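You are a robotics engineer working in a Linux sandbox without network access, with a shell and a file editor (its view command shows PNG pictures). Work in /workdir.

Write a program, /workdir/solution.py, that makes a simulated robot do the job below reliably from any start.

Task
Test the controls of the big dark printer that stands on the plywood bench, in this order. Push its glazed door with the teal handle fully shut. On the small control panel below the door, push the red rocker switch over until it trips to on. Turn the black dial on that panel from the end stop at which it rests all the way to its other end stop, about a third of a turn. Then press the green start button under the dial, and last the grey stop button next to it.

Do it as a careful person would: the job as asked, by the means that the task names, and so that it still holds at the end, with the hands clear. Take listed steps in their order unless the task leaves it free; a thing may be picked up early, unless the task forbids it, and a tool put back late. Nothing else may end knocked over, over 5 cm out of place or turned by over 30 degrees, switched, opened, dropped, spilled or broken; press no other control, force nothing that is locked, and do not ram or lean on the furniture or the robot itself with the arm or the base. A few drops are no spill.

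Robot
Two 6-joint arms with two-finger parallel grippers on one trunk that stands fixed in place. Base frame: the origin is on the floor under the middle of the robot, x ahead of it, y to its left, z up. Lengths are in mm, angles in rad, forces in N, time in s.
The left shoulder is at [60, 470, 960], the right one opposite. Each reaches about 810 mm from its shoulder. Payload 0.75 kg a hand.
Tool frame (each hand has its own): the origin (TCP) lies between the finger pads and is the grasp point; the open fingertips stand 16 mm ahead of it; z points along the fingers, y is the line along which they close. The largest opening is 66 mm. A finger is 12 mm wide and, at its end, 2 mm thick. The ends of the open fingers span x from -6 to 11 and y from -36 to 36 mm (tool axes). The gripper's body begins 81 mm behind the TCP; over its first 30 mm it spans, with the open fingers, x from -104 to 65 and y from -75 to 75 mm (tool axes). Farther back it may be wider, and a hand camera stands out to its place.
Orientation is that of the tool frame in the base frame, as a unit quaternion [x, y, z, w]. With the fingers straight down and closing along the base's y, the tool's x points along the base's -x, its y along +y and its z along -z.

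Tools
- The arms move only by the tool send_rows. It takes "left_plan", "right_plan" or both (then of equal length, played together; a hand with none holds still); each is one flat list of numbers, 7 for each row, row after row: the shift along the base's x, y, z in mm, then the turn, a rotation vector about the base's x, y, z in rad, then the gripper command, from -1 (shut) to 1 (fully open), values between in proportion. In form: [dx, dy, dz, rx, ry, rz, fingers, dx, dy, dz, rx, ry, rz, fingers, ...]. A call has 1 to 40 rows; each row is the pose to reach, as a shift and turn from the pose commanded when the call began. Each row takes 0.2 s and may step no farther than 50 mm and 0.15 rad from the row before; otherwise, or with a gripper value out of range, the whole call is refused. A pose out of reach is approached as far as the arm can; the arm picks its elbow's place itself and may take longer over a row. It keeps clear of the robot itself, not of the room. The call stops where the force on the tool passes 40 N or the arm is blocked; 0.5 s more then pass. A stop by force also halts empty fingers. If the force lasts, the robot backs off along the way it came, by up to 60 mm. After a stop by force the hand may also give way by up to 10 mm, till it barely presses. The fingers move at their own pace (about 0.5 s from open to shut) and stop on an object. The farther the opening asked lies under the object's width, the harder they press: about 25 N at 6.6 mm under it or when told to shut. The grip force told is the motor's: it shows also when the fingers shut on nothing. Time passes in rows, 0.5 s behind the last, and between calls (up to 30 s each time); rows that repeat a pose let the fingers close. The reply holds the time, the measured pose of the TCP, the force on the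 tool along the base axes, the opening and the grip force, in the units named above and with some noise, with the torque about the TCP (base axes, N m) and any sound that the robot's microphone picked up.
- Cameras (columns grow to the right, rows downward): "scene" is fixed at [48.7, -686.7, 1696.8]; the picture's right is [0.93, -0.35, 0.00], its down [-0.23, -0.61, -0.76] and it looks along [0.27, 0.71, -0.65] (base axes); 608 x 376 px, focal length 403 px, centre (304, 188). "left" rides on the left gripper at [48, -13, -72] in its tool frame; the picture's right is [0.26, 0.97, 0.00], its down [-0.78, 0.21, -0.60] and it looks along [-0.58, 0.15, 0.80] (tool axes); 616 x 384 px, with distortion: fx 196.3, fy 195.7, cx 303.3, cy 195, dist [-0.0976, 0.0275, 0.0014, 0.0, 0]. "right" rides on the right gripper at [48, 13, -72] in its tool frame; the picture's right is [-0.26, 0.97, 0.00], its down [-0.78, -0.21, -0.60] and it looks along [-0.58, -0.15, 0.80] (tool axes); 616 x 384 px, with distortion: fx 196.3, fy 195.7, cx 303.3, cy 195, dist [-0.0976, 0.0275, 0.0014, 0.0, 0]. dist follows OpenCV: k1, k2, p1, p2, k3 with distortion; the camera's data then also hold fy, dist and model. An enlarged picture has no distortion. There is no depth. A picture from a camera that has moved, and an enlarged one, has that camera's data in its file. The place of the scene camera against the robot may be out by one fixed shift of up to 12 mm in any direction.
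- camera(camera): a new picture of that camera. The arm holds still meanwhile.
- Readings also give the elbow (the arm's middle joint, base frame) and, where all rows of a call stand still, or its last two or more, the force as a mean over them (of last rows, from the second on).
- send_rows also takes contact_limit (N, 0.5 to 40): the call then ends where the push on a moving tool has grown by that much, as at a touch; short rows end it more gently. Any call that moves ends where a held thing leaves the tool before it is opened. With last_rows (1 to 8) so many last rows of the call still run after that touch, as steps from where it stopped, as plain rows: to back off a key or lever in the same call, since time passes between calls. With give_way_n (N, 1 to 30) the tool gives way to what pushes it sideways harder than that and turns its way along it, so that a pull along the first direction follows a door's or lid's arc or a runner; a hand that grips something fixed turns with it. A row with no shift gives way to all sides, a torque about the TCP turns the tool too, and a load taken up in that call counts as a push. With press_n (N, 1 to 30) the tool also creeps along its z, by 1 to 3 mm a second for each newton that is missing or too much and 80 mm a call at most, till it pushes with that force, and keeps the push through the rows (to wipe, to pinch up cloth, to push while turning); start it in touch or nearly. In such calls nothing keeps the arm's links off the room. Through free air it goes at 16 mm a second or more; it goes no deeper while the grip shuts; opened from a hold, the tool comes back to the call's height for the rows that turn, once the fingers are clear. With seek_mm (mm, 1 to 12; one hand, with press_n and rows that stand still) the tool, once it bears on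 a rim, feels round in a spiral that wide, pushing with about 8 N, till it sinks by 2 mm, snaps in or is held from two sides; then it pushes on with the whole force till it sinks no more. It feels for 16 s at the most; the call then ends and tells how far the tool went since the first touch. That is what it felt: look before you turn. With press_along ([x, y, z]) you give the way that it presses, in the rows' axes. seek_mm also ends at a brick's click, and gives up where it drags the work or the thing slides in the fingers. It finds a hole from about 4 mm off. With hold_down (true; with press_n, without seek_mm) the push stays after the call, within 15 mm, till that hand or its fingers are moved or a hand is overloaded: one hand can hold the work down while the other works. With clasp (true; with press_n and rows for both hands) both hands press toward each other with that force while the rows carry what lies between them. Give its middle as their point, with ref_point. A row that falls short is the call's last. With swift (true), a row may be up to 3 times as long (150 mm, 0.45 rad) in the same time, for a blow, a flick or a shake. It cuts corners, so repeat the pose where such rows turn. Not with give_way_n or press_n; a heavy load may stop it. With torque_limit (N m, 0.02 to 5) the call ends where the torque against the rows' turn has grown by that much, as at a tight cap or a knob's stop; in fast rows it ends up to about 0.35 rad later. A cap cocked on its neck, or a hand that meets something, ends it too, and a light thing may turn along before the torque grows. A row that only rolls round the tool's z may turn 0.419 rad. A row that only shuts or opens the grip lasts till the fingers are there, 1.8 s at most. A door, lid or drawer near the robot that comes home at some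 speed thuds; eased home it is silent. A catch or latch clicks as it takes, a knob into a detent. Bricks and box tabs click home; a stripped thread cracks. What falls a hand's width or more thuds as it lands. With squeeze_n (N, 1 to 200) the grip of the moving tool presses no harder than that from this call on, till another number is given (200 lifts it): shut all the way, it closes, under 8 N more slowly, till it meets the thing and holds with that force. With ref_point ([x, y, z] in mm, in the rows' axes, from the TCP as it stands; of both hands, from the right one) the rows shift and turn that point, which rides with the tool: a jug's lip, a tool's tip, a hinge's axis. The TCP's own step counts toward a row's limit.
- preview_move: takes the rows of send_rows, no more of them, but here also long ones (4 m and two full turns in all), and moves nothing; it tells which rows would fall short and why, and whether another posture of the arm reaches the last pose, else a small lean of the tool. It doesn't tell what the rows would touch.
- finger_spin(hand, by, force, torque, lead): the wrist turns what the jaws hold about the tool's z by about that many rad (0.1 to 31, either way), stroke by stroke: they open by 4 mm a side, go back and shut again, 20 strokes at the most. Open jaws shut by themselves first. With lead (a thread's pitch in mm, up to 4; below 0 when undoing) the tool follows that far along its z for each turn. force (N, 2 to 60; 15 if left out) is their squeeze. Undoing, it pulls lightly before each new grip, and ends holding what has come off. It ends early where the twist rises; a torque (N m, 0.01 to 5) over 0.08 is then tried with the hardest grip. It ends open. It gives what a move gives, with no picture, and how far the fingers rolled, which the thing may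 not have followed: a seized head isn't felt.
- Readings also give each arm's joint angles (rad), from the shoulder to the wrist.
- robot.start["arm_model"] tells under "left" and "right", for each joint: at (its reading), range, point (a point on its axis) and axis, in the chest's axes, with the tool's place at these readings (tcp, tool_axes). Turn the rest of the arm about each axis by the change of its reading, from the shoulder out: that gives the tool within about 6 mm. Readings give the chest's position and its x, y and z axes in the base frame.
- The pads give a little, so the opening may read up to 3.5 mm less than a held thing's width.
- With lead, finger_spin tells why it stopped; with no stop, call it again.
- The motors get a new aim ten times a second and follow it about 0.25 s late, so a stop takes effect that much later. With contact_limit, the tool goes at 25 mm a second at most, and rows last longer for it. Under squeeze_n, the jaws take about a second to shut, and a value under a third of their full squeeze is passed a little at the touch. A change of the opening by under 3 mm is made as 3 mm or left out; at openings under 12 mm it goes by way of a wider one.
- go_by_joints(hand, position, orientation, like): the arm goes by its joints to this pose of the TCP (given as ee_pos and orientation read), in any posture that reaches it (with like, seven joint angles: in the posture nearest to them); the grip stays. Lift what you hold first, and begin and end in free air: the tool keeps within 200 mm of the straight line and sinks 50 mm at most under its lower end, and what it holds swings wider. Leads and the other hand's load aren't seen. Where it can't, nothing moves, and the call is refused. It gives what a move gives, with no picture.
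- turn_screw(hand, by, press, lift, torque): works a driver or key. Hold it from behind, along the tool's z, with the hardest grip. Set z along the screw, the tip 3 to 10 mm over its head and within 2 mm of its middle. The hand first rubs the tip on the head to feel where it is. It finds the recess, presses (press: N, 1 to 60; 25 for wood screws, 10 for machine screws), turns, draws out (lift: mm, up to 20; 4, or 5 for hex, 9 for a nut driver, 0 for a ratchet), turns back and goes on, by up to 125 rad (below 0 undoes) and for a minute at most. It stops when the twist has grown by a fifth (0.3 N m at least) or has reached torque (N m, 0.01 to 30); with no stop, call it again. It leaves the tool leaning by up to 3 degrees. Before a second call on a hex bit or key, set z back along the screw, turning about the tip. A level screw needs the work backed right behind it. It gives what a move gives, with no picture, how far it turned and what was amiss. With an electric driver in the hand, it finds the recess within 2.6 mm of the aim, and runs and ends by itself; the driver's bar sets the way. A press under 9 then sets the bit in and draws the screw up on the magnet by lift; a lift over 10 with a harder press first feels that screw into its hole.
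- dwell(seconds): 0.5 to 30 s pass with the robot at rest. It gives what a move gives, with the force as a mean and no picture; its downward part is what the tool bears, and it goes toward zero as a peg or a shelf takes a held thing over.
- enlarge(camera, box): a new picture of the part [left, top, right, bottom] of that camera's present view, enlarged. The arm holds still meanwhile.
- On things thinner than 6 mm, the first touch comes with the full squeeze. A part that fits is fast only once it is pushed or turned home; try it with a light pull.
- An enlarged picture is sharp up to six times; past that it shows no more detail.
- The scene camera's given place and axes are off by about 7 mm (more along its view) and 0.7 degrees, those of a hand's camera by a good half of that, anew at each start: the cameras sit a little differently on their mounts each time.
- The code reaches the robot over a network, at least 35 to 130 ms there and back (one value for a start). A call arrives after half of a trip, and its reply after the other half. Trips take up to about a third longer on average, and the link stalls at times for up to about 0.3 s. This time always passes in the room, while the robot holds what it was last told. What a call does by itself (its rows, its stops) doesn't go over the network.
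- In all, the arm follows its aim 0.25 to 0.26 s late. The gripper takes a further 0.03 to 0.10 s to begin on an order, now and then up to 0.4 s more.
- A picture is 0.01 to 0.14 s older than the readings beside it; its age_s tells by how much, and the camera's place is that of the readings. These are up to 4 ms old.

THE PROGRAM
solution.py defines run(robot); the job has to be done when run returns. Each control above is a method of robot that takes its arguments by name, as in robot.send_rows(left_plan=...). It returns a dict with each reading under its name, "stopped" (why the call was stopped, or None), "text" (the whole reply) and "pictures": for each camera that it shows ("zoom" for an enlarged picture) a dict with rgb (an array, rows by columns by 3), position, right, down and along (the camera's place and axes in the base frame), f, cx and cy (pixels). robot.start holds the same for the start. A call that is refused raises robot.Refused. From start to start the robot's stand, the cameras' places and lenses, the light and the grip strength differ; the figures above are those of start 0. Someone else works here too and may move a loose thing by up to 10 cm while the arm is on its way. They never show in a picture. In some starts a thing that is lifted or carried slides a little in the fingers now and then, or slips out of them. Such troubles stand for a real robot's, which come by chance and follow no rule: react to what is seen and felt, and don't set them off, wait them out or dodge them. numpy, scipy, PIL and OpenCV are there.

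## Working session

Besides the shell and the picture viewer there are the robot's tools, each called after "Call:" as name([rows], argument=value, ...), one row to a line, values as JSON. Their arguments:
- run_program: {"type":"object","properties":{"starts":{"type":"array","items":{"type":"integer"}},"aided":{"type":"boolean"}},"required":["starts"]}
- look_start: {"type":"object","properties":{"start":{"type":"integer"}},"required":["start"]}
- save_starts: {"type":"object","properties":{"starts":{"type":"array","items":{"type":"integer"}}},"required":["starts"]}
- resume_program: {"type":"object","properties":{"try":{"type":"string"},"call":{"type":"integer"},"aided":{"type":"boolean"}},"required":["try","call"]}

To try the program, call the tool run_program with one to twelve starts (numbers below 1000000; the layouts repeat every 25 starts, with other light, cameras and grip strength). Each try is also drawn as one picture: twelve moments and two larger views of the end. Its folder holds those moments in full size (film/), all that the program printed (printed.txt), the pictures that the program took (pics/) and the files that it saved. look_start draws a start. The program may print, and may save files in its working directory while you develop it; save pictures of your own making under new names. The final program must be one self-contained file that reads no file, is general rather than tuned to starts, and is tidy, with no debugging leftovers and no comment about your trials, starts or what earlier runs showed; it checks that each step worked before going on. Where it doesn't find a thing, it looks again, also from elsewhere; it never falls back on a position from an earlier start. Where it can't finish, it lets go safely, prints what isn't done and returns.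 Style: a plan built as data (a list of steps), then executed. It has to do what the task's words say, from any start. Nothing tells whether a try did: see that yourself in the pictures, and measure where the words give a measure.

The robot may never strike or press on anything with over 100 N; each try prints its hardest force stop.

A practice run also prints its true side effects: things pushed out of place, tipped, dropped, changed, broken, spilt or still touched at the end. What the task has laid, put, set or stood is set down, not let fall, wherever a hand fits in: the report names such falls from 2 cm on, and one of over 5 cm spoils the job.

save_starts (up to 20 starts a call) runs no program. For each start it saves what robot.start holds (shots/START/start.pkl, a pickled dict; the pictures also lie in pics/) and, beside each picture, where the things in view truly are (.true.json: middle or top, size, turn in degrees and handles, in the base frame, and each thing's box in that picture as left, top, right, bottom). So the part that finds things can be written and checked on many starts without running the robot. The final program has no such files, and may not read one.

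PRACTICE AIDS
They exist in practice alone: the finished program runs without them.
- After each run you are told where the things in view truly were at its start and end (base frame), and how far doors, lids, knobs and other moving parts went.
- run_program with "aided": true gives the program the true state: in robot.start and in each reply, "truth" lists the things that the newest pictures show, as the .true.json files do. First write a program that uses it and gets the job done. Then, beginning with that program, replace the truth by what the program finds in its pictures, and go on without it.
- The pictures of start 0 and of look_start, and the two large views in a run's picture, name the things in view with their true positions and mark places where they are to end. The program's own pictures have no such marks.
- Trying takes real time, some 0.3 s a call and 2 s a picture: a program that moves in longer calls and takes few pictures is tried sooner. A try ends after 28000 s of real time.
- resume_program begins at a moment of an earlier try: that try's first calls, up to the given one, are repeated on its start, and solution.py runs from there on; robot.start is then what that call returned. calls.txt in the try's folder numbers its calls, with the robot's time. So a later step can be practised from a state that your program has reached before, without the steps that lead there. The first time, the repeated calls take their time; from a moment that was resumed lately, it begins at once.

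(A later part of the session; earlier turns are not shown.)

Call:
run_program(starts=[112,113,114,115,116,117,118,119,120,121,122,123])

```text
start 112: the program ran to its end; ended at 182 s after 140 calls; force stops 0; side effects: none; picture: runs/025_start112/film.png
truly, at the start (base frame, mm): bench printer door middle [439.0, 258.0, 1142.0], turned to 25.0 degrees (shut 0.0, open 120.0); bench printer power switch middle [503.0, 216.0, 832.0], turned to -12.0 degrees (shut -12.0, open 12.0); bench printer file dial middle [501.0, 104.0, 846.0], turned to -60.0 degrees (shut -60.0, open 60.0); bench printer start button middle [502.0, 114.0, 820.0], slid to -0.0 (shut 0.0, open 2.0); bench printer stop button middle [502.0, 93.0, 820.0], slid to -0.0 (shut 0.0, open 2.0); lower left cabinet door middle [490.0, -468.0, 1094.0], turned to 0.0 degrees (shut 0.0, open 112.0); printer two door middle [540.0, -441.0, 1095.0], turned to 0.0 degrees (shut 0.0, open 88.0)
truly, at the end (base frame, mm): bench printer door middle [530.0, 239.0, 1142.0], turned to 0.0 degrees (shut 0.0, open 120.0); bench printer power switch middle [504.0, 216.0, 834.0], turned to 12.0 degrees (shut -12.0, open 12.0); bench printer file dial middle [501.0, 104.0, 846.0], turned to 60.0 degrees (shut -60.0, open 60.0); bench printer start button middle [502.0, 114.0, 820.0], slid to -0.0 (shut 0.0, open 2.0); bench printer stop button middle [502.0, 93.0, 820.0], slid to -0.0 (shut 0.0, open 2.0); lower left cabinet door middle [490.0, -468.0, 1094.0], turned to 0.0 degrees (shut 0.0, open 112.0); printer two door middle [540.0, -441.0, 1095.0], turned to 0.0 degrees (shut 0.0, open 88.0); memory stick middle [523.0, 54.0, 851.0], turned 90.0 degrees
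truly, parts that move: bench printer door turns from 0 (shut) to 120 (open) degrees: 25 at the start, 0 to 25 on the way, 0 at the end; bench printer power switch turns from -12 (shut) to 12 (open) degrees: -12 at the start, -12 to 12 on the way, 12 at the end; bench printer file dial turns from -60 (shut) to 60 (open) degrees: -60 at the start, -60 to 60 on the way, 60 at the end; bench printer start button slides from 0 (shut) to 2 (open) mm: -0 at the start, -0 to 2 on the way, -0 at the end; bench printer stop button slides from 0 (shut) to 2 (open) mm: -0 at the start, -0 to 2 on the way, -0 at the end; lower left cabinet door turns from 0 (shut) to 112 (open) degrees: 0 at the start, 0 to 0 on the way, 0 at the end; printer two door turns from 0 (shut) to 88 (open) degrees: 0 at the start, 0 to 0 on the way, 0 at the end; printer two print head slides from -216 (shut) to 26 (open) mm: 0 at the start, 0 to 0 on the way, 0 at the end
All steps are done.

start 113: the program ran to its end; ended at 186 s after 147 calls; force stops 0; side effects: none; picture: runs/025_start113/film.png
truly, at the start (base frame, mm): bench printer door middle [389.0, 208.0, 1142.0], turned to 25.0 degrees (shut 0.0, open 120.0); bench printer power switch middle [453.0, 166.0, 832.0], turned to -12.0 degrees (shut -12.0, open 12.0); bench printer file dial middle [451.0, 54.0, 846.0], turned to -60.0 degrees (shut -60.0, open 60.0); bench printer start button middle [452.0, 64.0, 820.0], slid to -0.0 (shut 0.0, open 2.0); bench printer stop button middle [452.0, 43.0, 820.0], slid to -0.0 (shut 0.0, open 2.0); lower left cabinet door middle [440.0, -518.0, 1094.0], turned to 0.0 degrees (shut 0.0, open 112.0); printer two door middle [490.0, -491.0, 1095.0], turned to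 0.0 degrees (shut 0.0, open 88.0); printer two print head middle [635.0, -581.0, 1240.0], slid to 0.0 (shut -216.0, open 26.0); printer two heated bed middle [675.0, -473.0, 935.0], slid to -0.0 (shut -54.0, open 214.0)
truly, at the end (base frame, mm): bench printer door middle [480.0, 189.0, 1142.0], turned to 0.0 degrees (shut 0.0, open 120.0); bench printer power switch middle [454.0, 166.0, 834.0], turned to 12.0 degrees (shut -12.0, open 12.0); bench printer file dial middle [451.0, 54.0, 846.0], turned to 60.0 degrees (shut -60.0, open 60.0); bench printer start button middle [452.0, 64.0, 820.0], slid to -0.0 (shut 0.0, open 2.0); bench printer stop button middle [452.0, 43.0, 820.0], slid to -0.0 (shut 0.0, open 2.0); lower left cabinet door middle [440.0, -518.0, 1094.0], turned to 0.0 degrees (shut 0.0, open 112.0); printer two door middle [490.0, -491.0, 1095.0], turned to 0.0 degrees (shut 0.0, open 88.0); memory stick middle [473.0, 4.0, 851.0], turned 90.0 degrees; printer two print head middle [635.0, -581.0, 1240.0], slid to 0.0 (shut -216.0, open 26.0); printer two heated bed middle [675.0, -473.0, 935.0], slid to -0.0 (shut -54.0, open 214.0)
truly, parts that move: bench printer door turns from 0 (shut) to 120 (open) degrees: 25 at the start, 0 to 25 on the way, 0 at the end; bench printer power switch turns from -12 (shut) to 12 (open) degrees: -12 at the start, -12 to 12 on the way, 12 at the end; bench printer file dial turns from -60 (shut) to 60 (open) degrees: -60 at the start, -60 to 60 on the way, 60 at the end; bench printer start button slides from 0 (shut) to 2 (open) mm: -0 at the start, -0 to 2 on the way, -0 at the end; bench printer stop button slides from 0 (shut) to 2 (open) mm: -0 at the start, -0 to 2 on the way, -0 at the end; lower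 left cabinet door turns from 0 (shut) to 112 (open) degrees: 0 at the start, 0 to 0 on the way, 0 at the end; printer two door turns from 0 (shut) to 88 (open) degrees: 0 at the start, 0 to 0 on the way, 0 at the end; printer two print head slides from -216 (shut) to 26 (open) mm: 0 at the start, 0 to 0 on the way, 0 at the end
All steps are done.

start 114: the program ran to its end; ended at 170 s after 136 calls; force stops 0; side effects: none; picture: runs/025_start114/film.png
truly, at the start (base frame, mm): bench printer door middle [439.0, 208.0, 1142.0], turned to 25.0 degrees (shut 0.0, open 120.0); bench printer power switch middle [503.0, 166.0, 832.0], turned to -12.0 degrees (shut -12.0, open 12.0); bench printer file dial middle [501.0, 54.0, 846.0], turned to -60.0 degrees (shut -60.0, open 60.0); bench printer start button middle [502.0, 64.0, 820.0], slid to -0.0 (shut 0.0, open 2.0); bench printer stop button middle [502.0, 43.0, 820.0], slid to -0.0 (shut 0.0, open 2.0); lower left cabinet door middle [490.0, -518.0, 1094.0], turned to 0.0 degrees (shut 0.0, open 112.0); printer two door middle [540.0, -491.0, 1095.0], turned to 0.0 degrees (shut 0.0, open 88.0)
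truly, at the end (base frame, mm): bench printer door middle [530.0, 189.0, 1142.0], turned to 0.0 degrees (shut 0.0, open 120.0); bench printer power switch middle [504.0, 166.0, 834.0], turned to 12.0 degrees (shut -12.0, open 12.0); bench printer file dial middle [501.0, 54.0, 846.0], turned to 60.0 degrees (shut -60.0, open 60.0); bench printer start button middle [502.0, 64.0, 820.0], slid to -0.0 (shut 0.0, open 2.0); bench printer stop button middle [502.0, 43.0, 820.0], slid to -0.0 (shut 0.0, open 2.0); lower left cabinet door middle [490.0, -518.0, 1094.0], turned to 0.0 degrees (shut 0.0, open 112.0); printer two door middle [540.0, -491.0, 1095.0], turned to 0.0 degrees (shut 0.0, open 88.0); memory stick middle [523.0, 4.0, 851.0], turned 90.0 degrees
truly, parts that move: bench printer door turns from 0 (shut) to 120 (open) degrees: 25 at the start, 0 to 25 on the way, 0 at the end; bench printer power switch turns from -12 (shut) to 12 (open) degrees: -12 at the start, -12 to 12 on the way, 12 at the end; bench printer file dial turns from -60 (shut) to 60 (open) degrees: -60 at the start, -60 to 60 on the way, 60 at the end; bench printer start button slides from 0 (shut) to 2 (open) mm: -0 at the start, -0 to 2 on the way, -0 at the end; bench printer stop button slides from 0 (shut) to 2 (open) mm: -0 at the start, -0 to 2 on the way, -0 at the end; lower left cabinet door turns from 0 (shut) to 112 (open) degrees: 0 at the start, 0 to 0 on the way, 0 at the end; printer two door turns from 0 (shut) to 88 (open) degrees: 0 at the start, 0 to 0 on the way, 0 at the end; printer two print head slides from -216 (shut) to 26 (open) mm: 0 at the start, 0 to 0 on the way, 0 at the end
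All steps are done.

start 115: the program ran to its end; ended at 183 s after 147 calls; force stops 0; side effects: none; picture: runs/025_start115/film.png
truly, at the start (base frame, mm): bench printer door middle [389.0, 208.0, 1142.0], turned to 25.0 degrees (shut 0.0, open 120.0); bench printer power switch middle [453.0, 166.0, 832.0], turned to -12.0 degrees (shut -12.0, open 12.0); bench printer file dial middle [451.0, 54.0, 846.0], turned to -60.0 degrees (shut -60.0, open 60.0); bench printer start button middle [452.0, 64.0, 820.0], slid to -0.0 (shut 0.0, open 2.0); bench printer stop button middle [452.0, 43.0, 820.0], slid to -0.0 (shut 0.0, open 2.0); lower left cabinet door middle [440.0, -518.0, 1094.0], turned to 0.0 degrees (shut 0.0, open 112.0); printer two door middle [490.0, -491.0, 1095.0], turned to 0.0 degrees (shut 0.0, open 88.0); printer two heated bed middle [675.0, -473.0, 935.0], slid to -0.0 (shut -54.0, open 214.0)
truly, at the end (base frame, mm): bench printer door middle [480.0, 189.0, 1142.0], turned to -0.0 degrees (shut 0.0, open 120.0); bench printer power switch middle [454.0, 166.0, 834.0], turned to 12.0 degrees (shut -12.0, open 12.0); bench printer file dial middle [451.0, 54.0, 846.0], turned to 60.0 degrees (shut -60.0, open 60.0); bench printer start button middle [452.0, 64.0, 820.0], slid to -0.0 (shut 0.0, open 2.0); bench printer stop button middle [452.0, 43.0, 820.0], slid to -0.0 (shut 0.0, open 2.0); lower left cabinet door middle [440.0, -518.0, 1094.0], turned to 0.0 degrees (shut 0.0, open 112.0); printer two door middle [490.0, -491.0, 1095.0], turned to 0.0 degrees (shut 0.0, open 88.0); memory stick middle [473.0, 4.0, 851.0], turned 90.0 degrees; printer two heated bed middle [675.0, -473.0, 935.0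], slid to -0.0 (shut -54.0, open 214.0)
truly, parts that move: bench printer door turns from 0 (shut) to 120 (open) degrees: 25 at the start, -0 to 25 on the way, -0 at the end; bench printer power switch turns from -12 (shut) to 12 (open) degrees: -12 at the start, -12 to 12 on the way, 12 at the end; bench printer file dial turns from -60 (shut) to 60 (open) degrees: -60 at the start, -60 to 60 on the way, 60 at the end; bench printer start button slides from 0 (shut) to 2 (open) mm: -0 at the start, -0 to 2 on the way, -0 at the end; bench printer stop button slides from 0 (shut) to 2 (open) mm: -0 at the start, -0 to 2 on the way, -0 at the end; lower left cabinet door turns from 0 (shut) to 112 (open) degrees: 0 at the start, 0 to 0 on the way, 0 at the end; printer two door turns from 0 (shut) to 88 (open) degrees: 0 at the start, 0 to 0 on the way, 0 at the end; printer two heated bed slides from -54 (shut) to 214 (open) mm: -0 at the start, -0 to -0 on the way, -0 at the end
All steps are done.

start 116: the program ran to its end; ended at 188 s after 146 calls; force stops 0; side effects: none; picture: runs/025_start116/film.png
truly, at the start (base frame, mm): bench printer door middle [439.0, 208.0, 1142.0], turned to 25.0 degrees (shut 0.0, open 120.0); bench printer power switch middle [503.0, 166.0, 832.0], turned to -12.0 degrees (shut -12.0, open 12.0); bench printer file dial middle [501.0, 54.0, 846.0], turned to -60.0 degrees (shut -60.0, open 60.0); bench printer start button middle [502.0, 64.0, 820.0], slid to -0.0 (shut 0.0, open 2.0); bench printer stop button middle [502.0, 43.0, 820.0], slid to -0.0 (shut 0.0, open 2.0); lower left cabinet door middle [490.0, -518.0, 1094.0], turned to 0.0 degrees (shut 0.0, open 112.0); printer two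 door middle [540.0, -491.0, 1095.0], turned to 0.0 degrees (shut 0.0, open 88.0)
truly, at the end (base frame, mm): bench printer door middle [530.0, 189.0, 1142.0], turned to -0.0 degrees (shut 0.0, open 120.0); bench printer power switch middle [504.0, 166.0, 834.0], turned to 12.0 degrees (shut -12.0, open 12.0); bench printer file dial middle [501.0, 54.0, 846.0], turned to 60.0 degrees (shut -60.0, open 60.0); bench printer start button middle [502.0, 64.0, 820.0], slid to -0.0 (shut 0.0, open 2.0); bench printer stop button middle [502.0, 43.0, 820.0], slid to -0.0 (shut 0.0, open 2.0); lower left cabinet door middle [490.0, -518.0, 1094.0], turned to 0.0 degrees (shut 0.0, open 112.0); printer two door middle [540.0, -491.0, 1095.0], turned to 0.0 degrees (shut 0.0, open 88.0); memory stick middle [523.0, 4.0, 851.0], turned 90.0 degrees
truly, parts that move: bench printer door turns from 0 (shut) to 120 (open) degrees: 25 at the start, -0 to 25 on the way, -0 at the end; bench printer power switch turns from -12 (shut) to 12 (open) degrees: -12 at the start, -12 to 12 on the way, 12 at the end; bench printer file dial turns from -60 (shut) to 60 (open) degrees: -60 at the start, -60 to 60 on the way, 60 at the end; bench printer start button slides from 0 (shut) to 2 (open) mm: -0 at the start, -0 to 2 on the way, -0 at the end; bench printer stop button slides from 0 (shut) to 2 (open) mm: -0 at the start, -0 to 2 on the way, -0 at the end; lower left cabinet door turns from 0 (shut) to 112 (open) degrees: 0 at the start, 0 to 0 on the way, 0 at the end; printer two door turns from 0 (shut) to 88 (open) degrees: 0 at the start, 0 to 0 on the way, 0 at the end; printer two print head slides from -216 (shut) to 26 (open) mm: 0 at the start, 0 to 0 on the way,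 0 at the end
All steps are done.

start 117: the program ran to its end; ended at 178 s after 141 calls; force stops 0; side effects: none; picture: runs/025_start117/film.png
truly, at the start (base frame, mm): bench printer door middle [389.0, 208.0, 1142.0], turned to 25.0 degrees (shut 0.0, open 120.0); bench printer power switch middle [453.0, 166.0, 832.0], turned to -12.0 degrees (shut -12.0, open 12.0); bench printer file dial middle [451.0, 54.0, 846.0], turned to -60.0 degrees (shut -60.0, open 60.0); bench printer start button middle [452.0, 64.0, 820.0], slid to -0.0 (shut 0.0, open 2.0); bench printer stop button middle [452.0, 43.0, 820.0], slid to -0.0 (shut 0.0, open 2.0); lower left cabinet door middle [440.0, -518.0, 1094.0], turned to 0.0 degrees (shut 0.0, open 112.0); printer two door middle [490.0, -491.0, 1095.0], turned to 0.0 degrees (shut 0.0, open 88.0); printer two print head middle [635.0, -581.0, 1240.0], slid to 0.0 (shut -216.0, open 26.0); printer two gantry middle [670.0, -486.0, 1220.0], slid to 0.0 (shut -70.0, open 210.0); printer two heated bed middle [675.0, -473.0, 935.0], slid to -0.0 (shut -54.0, open 214.0); bench printer gantry middle [625.0, 193.0, 1297.0], slid to 0.0 (shut -35.0, open 325.0)
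truly, at the end (base frame, mm): bench printer door middle [480.0, 189.0, 1142.0], turned to 0.0 degrees (shut 0.0, open 120.0); bench printer power switch middle [454.0, 166.0, 834.0], turned to 12.0 degrees (shut -12.0, open 12.0); bench printer file dial middle [451.0, 54.0, 846.0], turned to 60.0 degrees (shut -60.0, open 60.0); bench printer start button middle [452.0, 64.0, 820.0], slid to -0.0 (shut 0.0, open 2.0); bench printer stop button middle [452.0, 43.0, 820.0], slid to -0.0 (shut 0.0, open 2.0); lower left cabinet door middle [440.0, -518.0, 1094.0], turned to 0.0 degrees (shut 0.0, open 112.0); printer two door middle [490.0, -491.0, 1095.0], turned to 0.0 degrees (shut 0.0, open 88.0); memory stick middle [473.0, 4.0, 851.0], turned 90.0 degrees; printer two print head middle [635.0, -581.0, 1240.0], slid to 0.0 (shut -216.0, open 26.0); printer two gantry middle [670.0, -486.0, 1220.0], slid to 0.0 (shut -70.0, open 210.0); printer two heated bed middle [675.0, -473.0, 935.0], slid to -0.0 (shut -54.0, open 214.0)
truly, parts that move: bench printer door turns from 0 (shut) to 120 (open) degrees: 25 at the start, 0 to 25 on the way, 0 at the end; bench printer power switch turns from -12 (shut) to 12 (open) degrees: -12 at the start, -12 to 12 on the way, 12 at the end; bench printer file dial turns from -60 (shut) to 60 (open) degrees: -60 at the start, -60 to 60 on the way, 60 at the end; bench printer start button slides from 0 (shut) to 2 (open) mm: -0 at the start, -0 to 2 on the way, -0 at the end; bench printer stop button slides from 0 (shut) to 2 (open) mm: -0 at the start, -0 to 2 on the way, -0 at the end; lower left cabinet door turns from 0 (shut) to 112 (open) degrees: 0 at the start, 0 to 0 on the way, 0 at the end; printer two door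 turns from 0 (shut) to 88 (open) degrees: 0 at the start, 0 to 0 on the way, 0 at the end; printer two print head slides from -216 (shut) to 26 (open) mm: 0 at the start, 0 to 0 on the way, 0 at the end
All steps are done.

start 118: the program ran to its end; ended at 171 s after 141 calls; force stops 0; side effects: none; picture: runs/025_start118/film.png
truly, at the start (base frame, mm): bench printer door middle [439.0, 208.0, 1142.0], turned to 25.0 degrees (shut 0.0, open 120.0); bench printer power switch middle [503.0, 166.0, 832.0], turned to -12.0 degrees (shut -12.0, open 12.0); bench printer file dial middle [501.0, 54.0, 846.0], turned to -60.0 degrees (shut -60.0, open 60.0); bench printer start button middle [502.0, 64.0, 820.0], slid to -0.0 (shut 0.0, open 2.0); bench printer stop button middle [502.0, 43.0, 820.0], slid to -0.0 (shut 0.0, open 2.0); lower left cabinet door middle [490.0, -518.0, 1094.0], turned to 0.0 degrees (shut 0.0, open 112.0); printer two door middle [540.0, -491.0, 1095.0], turned to 0.0 degrees (shut 0.0, open 88.0); printer two print head middle [685.0, -581.0, 1240.0], slid to 0.0 (shut -216.0, open 26.0)
truly, at the end (base frame, mm): bench printer door middle [530.0, 189.0, 1142.0], turned to -0.0 degrees (shut 0.0, open 120.0); bench printer power switch middle [504.0, 166.0, 834.0], turned to 12.0 degrees (shut -12.0, open 12.0); bench printer file dial middle [501.0, 54.0, 846.0], turned to 60.0 degrees (shut -60.0, open 60.0); bench printer start button middle [502.0, 64.0, 820.0], slid to -0.0 (shut 0.0, open 2.0); bench printer stop button middle [502.0, 43.0, 820.0], slid to -0.0 (shut 0.0, open 2.0); lower left cabinet door middle [490.0, -518.0, 1094.0], turned to 0.0 degrees (shut 0.0, open 112.0);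 printer two door middle [540.0, -491.0, 1095.0], turned to 0.0 degrees (shut 0.0, open 88.0); memory stick middle [523.0, 4.0, 851.0], turned 90.0 degrees; printer two print head middle [685.0, -581.0, 1240.0], slid to 0.0 (shut -216.0, open 26.0)
truly, parts that move: bench printer door turns from 0 (shut) to 120 (open) degrees: 25 at the start, 0 to 25 on the way, -0 at the end; bench printer power switch turns from -12 (shut) to 12 (open) degrees: -12 at the start, -12 to 12 on the way, 12 at the end; bench printer file dial turns from -60 (shut) to 60 (open) degrees: -60 at the start, -60 to 60 on the way, 60 at the end; bench printer start button slides from 0 (shut) to 2 (open) mm: -0 at the start, -0 to 2 on the way, -0 at the end; bench printer stop button slides from 0 (shut) to 2 (open) mm: -0 at the start, -0 to 2 on the way, -0 at the end; lower left cabinet door turns from 0 (shut) to 112 (open) degrees: 0 at the start, 0 to 0 on the way, 0 at the end; printer two door turns from 0 (shut) to 88 (open) degrees: 0 at the start, 0 to 0 on the way, 0 at the end; printer two print head slides from -216 (shut) to 26 (open) mm: 0 at the start, 0 to 0 on the way, 0 at the end
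All steps are done.

start 119: the program ran to its end; ended at 178 s after 147 calls; force stops 0; side effects: none; picture: runs/025_start119/film.png
truly, at the start (base frame, mm): bench printer door middle [389.0, 158.0, 1142.0], turned to 25.0 degrees (shut 0.0, open 120.0); bench printer power switch middle [453.0, 116.0, 832.0], turned to -12.0 degrees (shut -12.0, open 12.0); bench printer file dial middle [451.0, 4.0, 846.0], turned to -60.0 degrees (shut -60.0, open 60.0); bench printer start button middle [452.0, 14.0, 820.0], slid to -0.0 (shut 0.0, open 2.0); bench printer stop button middle [452.0, -7.0, 820.0], slid to -0.0 (shut 0.0, open 2.0); lower left cabinet door middle [440.0, -568.0, 1094.0], turned to 0.0 degrees (shut 0.0, open 112.0); printer two door middle [490.0, -541.0, 1095.0], turned to 0.0 degrees (shut 0.0, open 88.0); printer two heated bed middle [675.0, -523.0, 935.0], slid to -0.0 (shut -54.0, open 214.0)
truly, at the end (base frame, mm): bench printer door middle [480.0, 139.0, 1142.0], turned to 0.0 degrees (shut 0.0, open 120.0); bench printer power switch middle [454.0, 116.0, 834.0], turned to 12.0 degrees (shut -12.0, open 12.0); bench printer file dial middle [451.0, 4.0, 846.0], turned to 60.0 degrees (shut -60.0, open 60.0); bench printer start button middle [452.0, 14.0, 820.0], slid to -0.0 (shut 0.0, open 2.0); bench printer stop button middle [452.0, -7.0, 820.0], slid to -0.0 (shut 0.0, open 2.0); lower left cabinet door middle [440.0, -568.0, 1094.0], turned to 0.0 degrees (shut 0.0, open 112.0); printer two door middle [490.0, -541.0, 1095.0], turned to 0.0 degrees (shut 0.0, open 88.0); memory stick middle [473.0, -46.0, 851.0], turned 90.0 degrees; printer two heated bed middle [675.0, -523.0, 935.0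], slid to -0.0 (shut -54.0, open 214.0)
truly, parts that move: bench printer door turns from 0 (shut) to 120 (open) degrees: 25 at the start, 0 to 25 on the way, 0 at the end; bench printer power switch turns from -12 (shut) to 12 (open) degrees: -12 at the start, -12 to 12 on the way, 12 at the end; bench printer file dial turns from -60 (shut) to 60 (open) degrees: -60 at the start, -60 to 60 on the way, 60 at the end; bench printer start button slides from 0 (shut) to 2 (open) mm: -0 at the start, -0 to 2 on the way, -0 at the end; bench printer stop button slides from 0 (shut) to 2 (open) mm: -0 at the start, -0 to 2 on the way, -0 at the end; lower left cabinet door turns from 0 (shut) to 112 (open) degrees: 0 at the start, 0 to 0 on the way, 0 at the end; printer two door turns from 0 (shut) to 88 (open) degrees: 0 at the start, 0 to 0 on the way, 0 at the end; printer two heated bed slides from -54 (shut) to 214 (open) mm: -0 at the start, -0 to -0 on the way, -0 at the end
All steps are done.

start 120: the program ran to its end; ended at 185 s after 143 calls; force stops 0; side effects: none; picture: runs/025_start120/film.png
truly, at the start (base frame, mm): bench printer door middle [389.0, 158.0, 1142.0], turned to 25.0 degrees (shut 0.0, open 120.0); bench printer power switch middle [453.0, 116.0, 832.0], turned to -12.0 degrees (shut -12.0, open 12.0); bench printer file dial middle [451.0, 4.0, 846.0], turned to -60.0 degrees (shut -60.0, open 60.0); bench printer start button middle [452.0, 14.0, 820.0], slid to -0.0 (shut 0.0, open 2.0); bench printer stop button middle [452.0, -7.0, 820.0], slid to -0.0 (shut 0.0, open 2.0); lower left cabinet door middle [440.0, -568.0, 1094.0], turned to 0.0 degrees (shut 0.0, open 112.0); printer two door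 middle [490.0, -541.0, 1095.0], turned to 0.0 degrees (shut 0.0, open 88.0); printer two heated bed middle [675.0, -523.0, 935.0], slid to -0.0 (shut -54.0, open 214.0)
truly, at the end (base frame, mm): bench printer door middle [480.0, 139.0, 1142.0], turned to 0.0 degrees (shut 0.0, open 120.0); bench printer power switch middle [454.0, 116.0, 834.0], turned to 12.0 degrees (shut -12.0, open 12.0); bench printer file dial middle [451.0, 4.0, 846.0], turned to 60.0 degrees (shut -60.0, open 60.0); bench printer start button middle [452.0, 14.0, 820.0], slid to -0.0 (shut 0.0, open 2.0); bench printer stop button middle [452.0, -7.0, 820.0], slid to -0.0 (shut 0.0, open 2.0); lower left cabinet door middle [440.0, -568.0, 1094.0], turned to 0.0 degrees (shut 0.0, open 112.0); printer two door middle [490.0, -541.0, 1095.0], turned to 0.0 degrees (shut 0.0, open 88.0); memory stick middle [473.0, -46.0, 851.0], turned 90.0 degrees; printer two heated bed middle [675.0, -523.0, 935.0], slid to -0.0 (shut -54.0, open 214.0)
truly, parts that move: bench printer door turns from 0 (shut) to 120 (open) degrees: 25 at the start, 0 to 25 on the way, 0 at the end; bench printer power switch turns from -12 (shut) to 12 (open) degrees: -12 at the start, -12 to 12 on the way, 12 at the end; bench printer file dial turns from -60 (shut) to 60 (open) degrees: -60 at the start, -60 to 60 on the way, 60 at the end; bench printer start button slides from 0 (shut) to 2 (open) mm: -0 at the start, -0 to 2 on the way, -0 at the end; bench printer stop button slides from 0 (shut) to 2 (open) mm: -0 at the start, -0 to 2 on the way, -0 at the end; lower left cabinet door turns from 0 (shut) to 112 (open) degrees: 0 at the start, 0 to 0 on the way, 0 at the end; printer two door turns from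 0 (shut) to 88 (open) degrees: 0 at the start, 0 to 0 on the way, 0 at the end; printer two heated bed slides from -54 (shut) to 214 (open) mm: -0 at the start, -0 to -0 on the way, -0 at the end
All steps are done.

start 121: the program ran to its end; ended at 181 s after 147 calls; force stops 0; side effects: none; picture: runs/025_start121/film.png
truly, at the start (base frame, mm): bench printer door middle [439.0, 158.0, 1142.0], turned to 25.0 degrees (shut 0.0, open 120.0); bench printer file dial middle [501.0, 4.0, 846.0], turned to -60.0 degrees (shut -60.0, open 60.0); bench printer start button middle [502.0, 14.0, 820.0], slid to -0.0 (shut 0.0, open 2.0); bench printer stop button middle [502.0, -7.0, 820.0], slid to -0.0 (shut 0.0, open 2.0); lower left cabinet door middle [490.0, -568.0, 1094.0], turned to 0.0 degrees (shut 0.0, open 112.0); printer two door middle [540.0, -541.0, 1095.0], turned to 0.0 degrees (shut 0.0, open 88.0)
truly, at the end (base frame, mm): bench printer door middle [530.0, 139.0, 1142.0], turned to -0.0 degrees (shut 0.0, open 120.0); bench printer power switch middle [504.0, 116.0, 834.0], turned to 12.0 degrees (shut -12.0, open 12.0); bench printer file dial middle [501.0, 4.0, 846.0], turned to 60.0 degrees (shut -60.0, open 60.0); bench printer start button middle [502.0, 14.0, 820.0], slid to -0.0 (shut 0.0, open 2.0); bench printer stop button middle [502.0, -7.0, 820.0], slid to -0.0 (shut 0.0, open 2.0); lower left cabinet door middle [490.0, -568.0, 1094.0], turned to 0.0 degrees (shut 0.0, open 112.0); printer two door middle [540.0, -541.0, 1095.0], turned to 0.0 degrees (shut 0.0, open 88.0); memory stick middle [523.0, -46.0, 851.0], turned 90.0 degrees
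truly, parts that move: bench printer door turns from 0 (shut) to 120 (open) degrees: 25 at the start, -0 to 25 on the way, -0 at the end; bench printer file dial turns from -60 (shut) to 60 (open) degrees: -60 at the start, -60 to 60 on the way, 60 at the end; bench printer start button slides from 0 (shut) to 2 (open) mm: -0 at the start, -0 to 2 on the way, -0 at the end; bench printer stop button slides from 0 (shut) to 2 (open) mm: -0 at the start, -0 to 2 on the way, -0 at the end; lower left cabinet door turns from 0 (shut) to 112 (open) degrees: 0 at the start, 0 to 0 on the way, 0 at the end; printer two door turns from 0 (shut) to 88 (open) degrees: 0 at the start, 0 to 0 on the way, 0 at the end; bench printer power switch turns from -12 (shut) to 12 (open) degrees: -12 at the start, -12 to 12 on the way, 12 at the end; printer two print head slides from -216 (shut) to 26 (open) mm: 0 at the start, 0 to 0 on the way, 0 at the end
All steps are done.

start 122: the program ran to its end; ended at 176 s after 140 calls; force stops 0; side effects: none; picture: runs/025_start122/film.png
truly, at the start (base frame, mm): bench printer door middle [489.0, 158.0, 1142.0], turned to 25.0 degrees (shut 0.0, open 120.0); bench printer power switch middle [553.0, 116.0, 832.0], turned to -12.0 degrees (shut -12.0, open 12.0); bench printer file dial middle [551.0, 4.0, 846.0], turned to -60.0 degrees (shut -60.0, open 60.0); bench printer start button middle [552.0, 14.0, 820.0], slid to -0.0 (shut 0.0, open 2.0); bench printer stop button middle [552.0, -7.0, 820.0], slid to -0.0 (shut 0.0, open 2.0); lower left cabinet door middle [540.0, -568.0, 1094.0], turned to 0.0 degrees (shut 0.0, open 112.0); printer two door middle [590.0, -541.0, 1095.0], turned to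 0.0 degrees (shut 0.0, open 88.0)
truly, at the end (base frame, mm): bench printer door middle [580.0, 139.0, 1142.0], turned to -0.0 degrees (shut 0.0, open 120.0); bench printer power switch middle [554.0, 116.0, 834.0], turned to 12.0 degrees (shut -12.0, open 12.0); bench printer file dial middle [551.0, 4.0, 846.0], turned to 60.0 degrees (shut -60.0, open 60.0); bench printer start button middle [552.0, 14.0, 820.0], slid to -0.0 (shut 0.0, open 2.0); bench printer stop button middle [552.0, -7.0, 820.0], slid to -0.0 (shut 0.0, open 2.0); lower left cabinet door middle [540.0, -568.0, 1094.0], turned to 0.0 degrees (shut 0.0, open 112.0); printer two door middle [590.0, -541.0, 1095.0], turned to 0.0 degrees (shut 0.0, open 88.0); memory stick middle [572.0, -46.0, 851.0], turned 90.0 degrees
truly, parts that move: bench printer door turns from 0 (shut) to 120 (open) degrees: 25 at the start, 0 to 25 on the way, -0 at the end; bench printer power switch turns from -12 (shut) to 12 (open) degrees: -12 at the start, -12 to 12 on the way, 12 at the end; bench printer file dial turns from -60 (shut) to 60 (open) degrees: -60 at the start, -60 to 60 on the way, 60 at the end; bench printer start button slides from 0 (shut) to 2 (open) mm: -0 at the start, -0 to 2 on the way, -0 at the end; bench printer stop button slides from 0 (shut) to 2 (open) mm: -0 at the start, -0 to 2 on the way, -0 at the end; lower left cabinet door turns from 0 (shut) to 112 (open) degrees: 0 at the start, 0 to 0 on the way, 0 at the end; printer two door turns from 0 (shut) to 88 (open) degrees: 0 at the start, 0 to 0 on the way, 0 at the end; bench printer print head slides from -280 (shut) to 15 (open) mm: 0 at the start, 0 to 0 on the way, 0 at the end
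All steps are done.

start 123: the program ran to its end; ended at 176 s after 136 calls; force stops 0; side effects: none; picture: runs/025_start123/film.png
truly, at the start (base frame, mm): bench printer door middle [489.0, 158.0, 1142.0], turned to 25.0 degrees (shut 0.0, open 120.0); bench printer power switch middle [553.0, 116.0, 832.0], turned to -12.0 degrees (shut -12.0, open 12.0); bench printer file dial middle [551.0, 4.0, 846.0], turned to -60.0 degrees (shut -60.0, open 60.0); bench printer start button middle [552.0, 14.0, 820.0], slid to -0.0 (shut 0.0, open 2.0); bench printer stop button middle [552.0, -7.0, 820.0], slid to -0.0 (shut 0.0, open 2.0); lower left cabinet door middle [540.0, -568.0, 1094.0], turned to 0.0 degrees (shut 0.0, open 112.0); printer two door middle [590.0, -541.0, 1095.0], turned to 0.0 degrees (shut 0.0, open 88.0)
truly, at the end (base frame, mm): bench printer door middle [580.0, 139.0, 1142.0], turned to -0.0 degrees (shut 0.0, open 120.0); bench printer power switch middle [554.0, 116.0, 834.0], turned to 12.0 degrees (shut -12.0, open 12.0); bench printer file dial middle [551.0, 4.0, 846.0], turned to 59.9 degrees (shut -60.0, open 60.0); bench printer start button middle [552.0, 14.0, 820.0], slid to -0.0 (shut 0.0, open 2.0); bench printer stop button middle [552.0, -7.0, 820.0], slid to -0.0 (shut 0.0, open 2.0); lower left cabinet door middle [540.0, -568.0, 1094.0], turned to 0.0 degrees (shut 0.0, open 112.0); printer two door middle [590.0, -541.0, 1095.0], turned to 0.0 degrees (shut 0.0, open 88.0); memory stick middle [572.0, -46.0, 851.0], turned 90.0 degrees
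truly, parts that move: bench printer door turns from 0 (shut) to 120 (open) degrees: 25 at the start, -0 to 25 on the way, -0 at the end; bench printer power switch turns from -12 (shut) to 12 (open) degrees: -12 at the start, -12 to 12 on the way, 12 at the end; bench printer file dial turns from -60 (shut) to 60 (open) degrees: -60 at the start, -60 to 60 on the way, 59.9 at the end; bench printer start button slides from 0 (shut) to 2 (open) mm: -0 at the start, -0 to 2 on the way, -0 at the end; bench printer stop button slides from 0 (shut) to 2 (open) mm: -0 at the start, -0 to 2 on the way, -0 at the end; lower left cabinet door turns from 0 (shut) to 112 (open) degrees: 0 at the start, 0 to 0 on the way, 0 at the end; printer two door turns from 0 (shut) to 88 (open) degrees: 0 at the start, 0 to 0 on the way, 0 at the end; bench printer print head slides from -280 (shut) to 15 (open) mm: 0 at the start, 0 to 0 on the way, 0 at the end
All steps are done.
```

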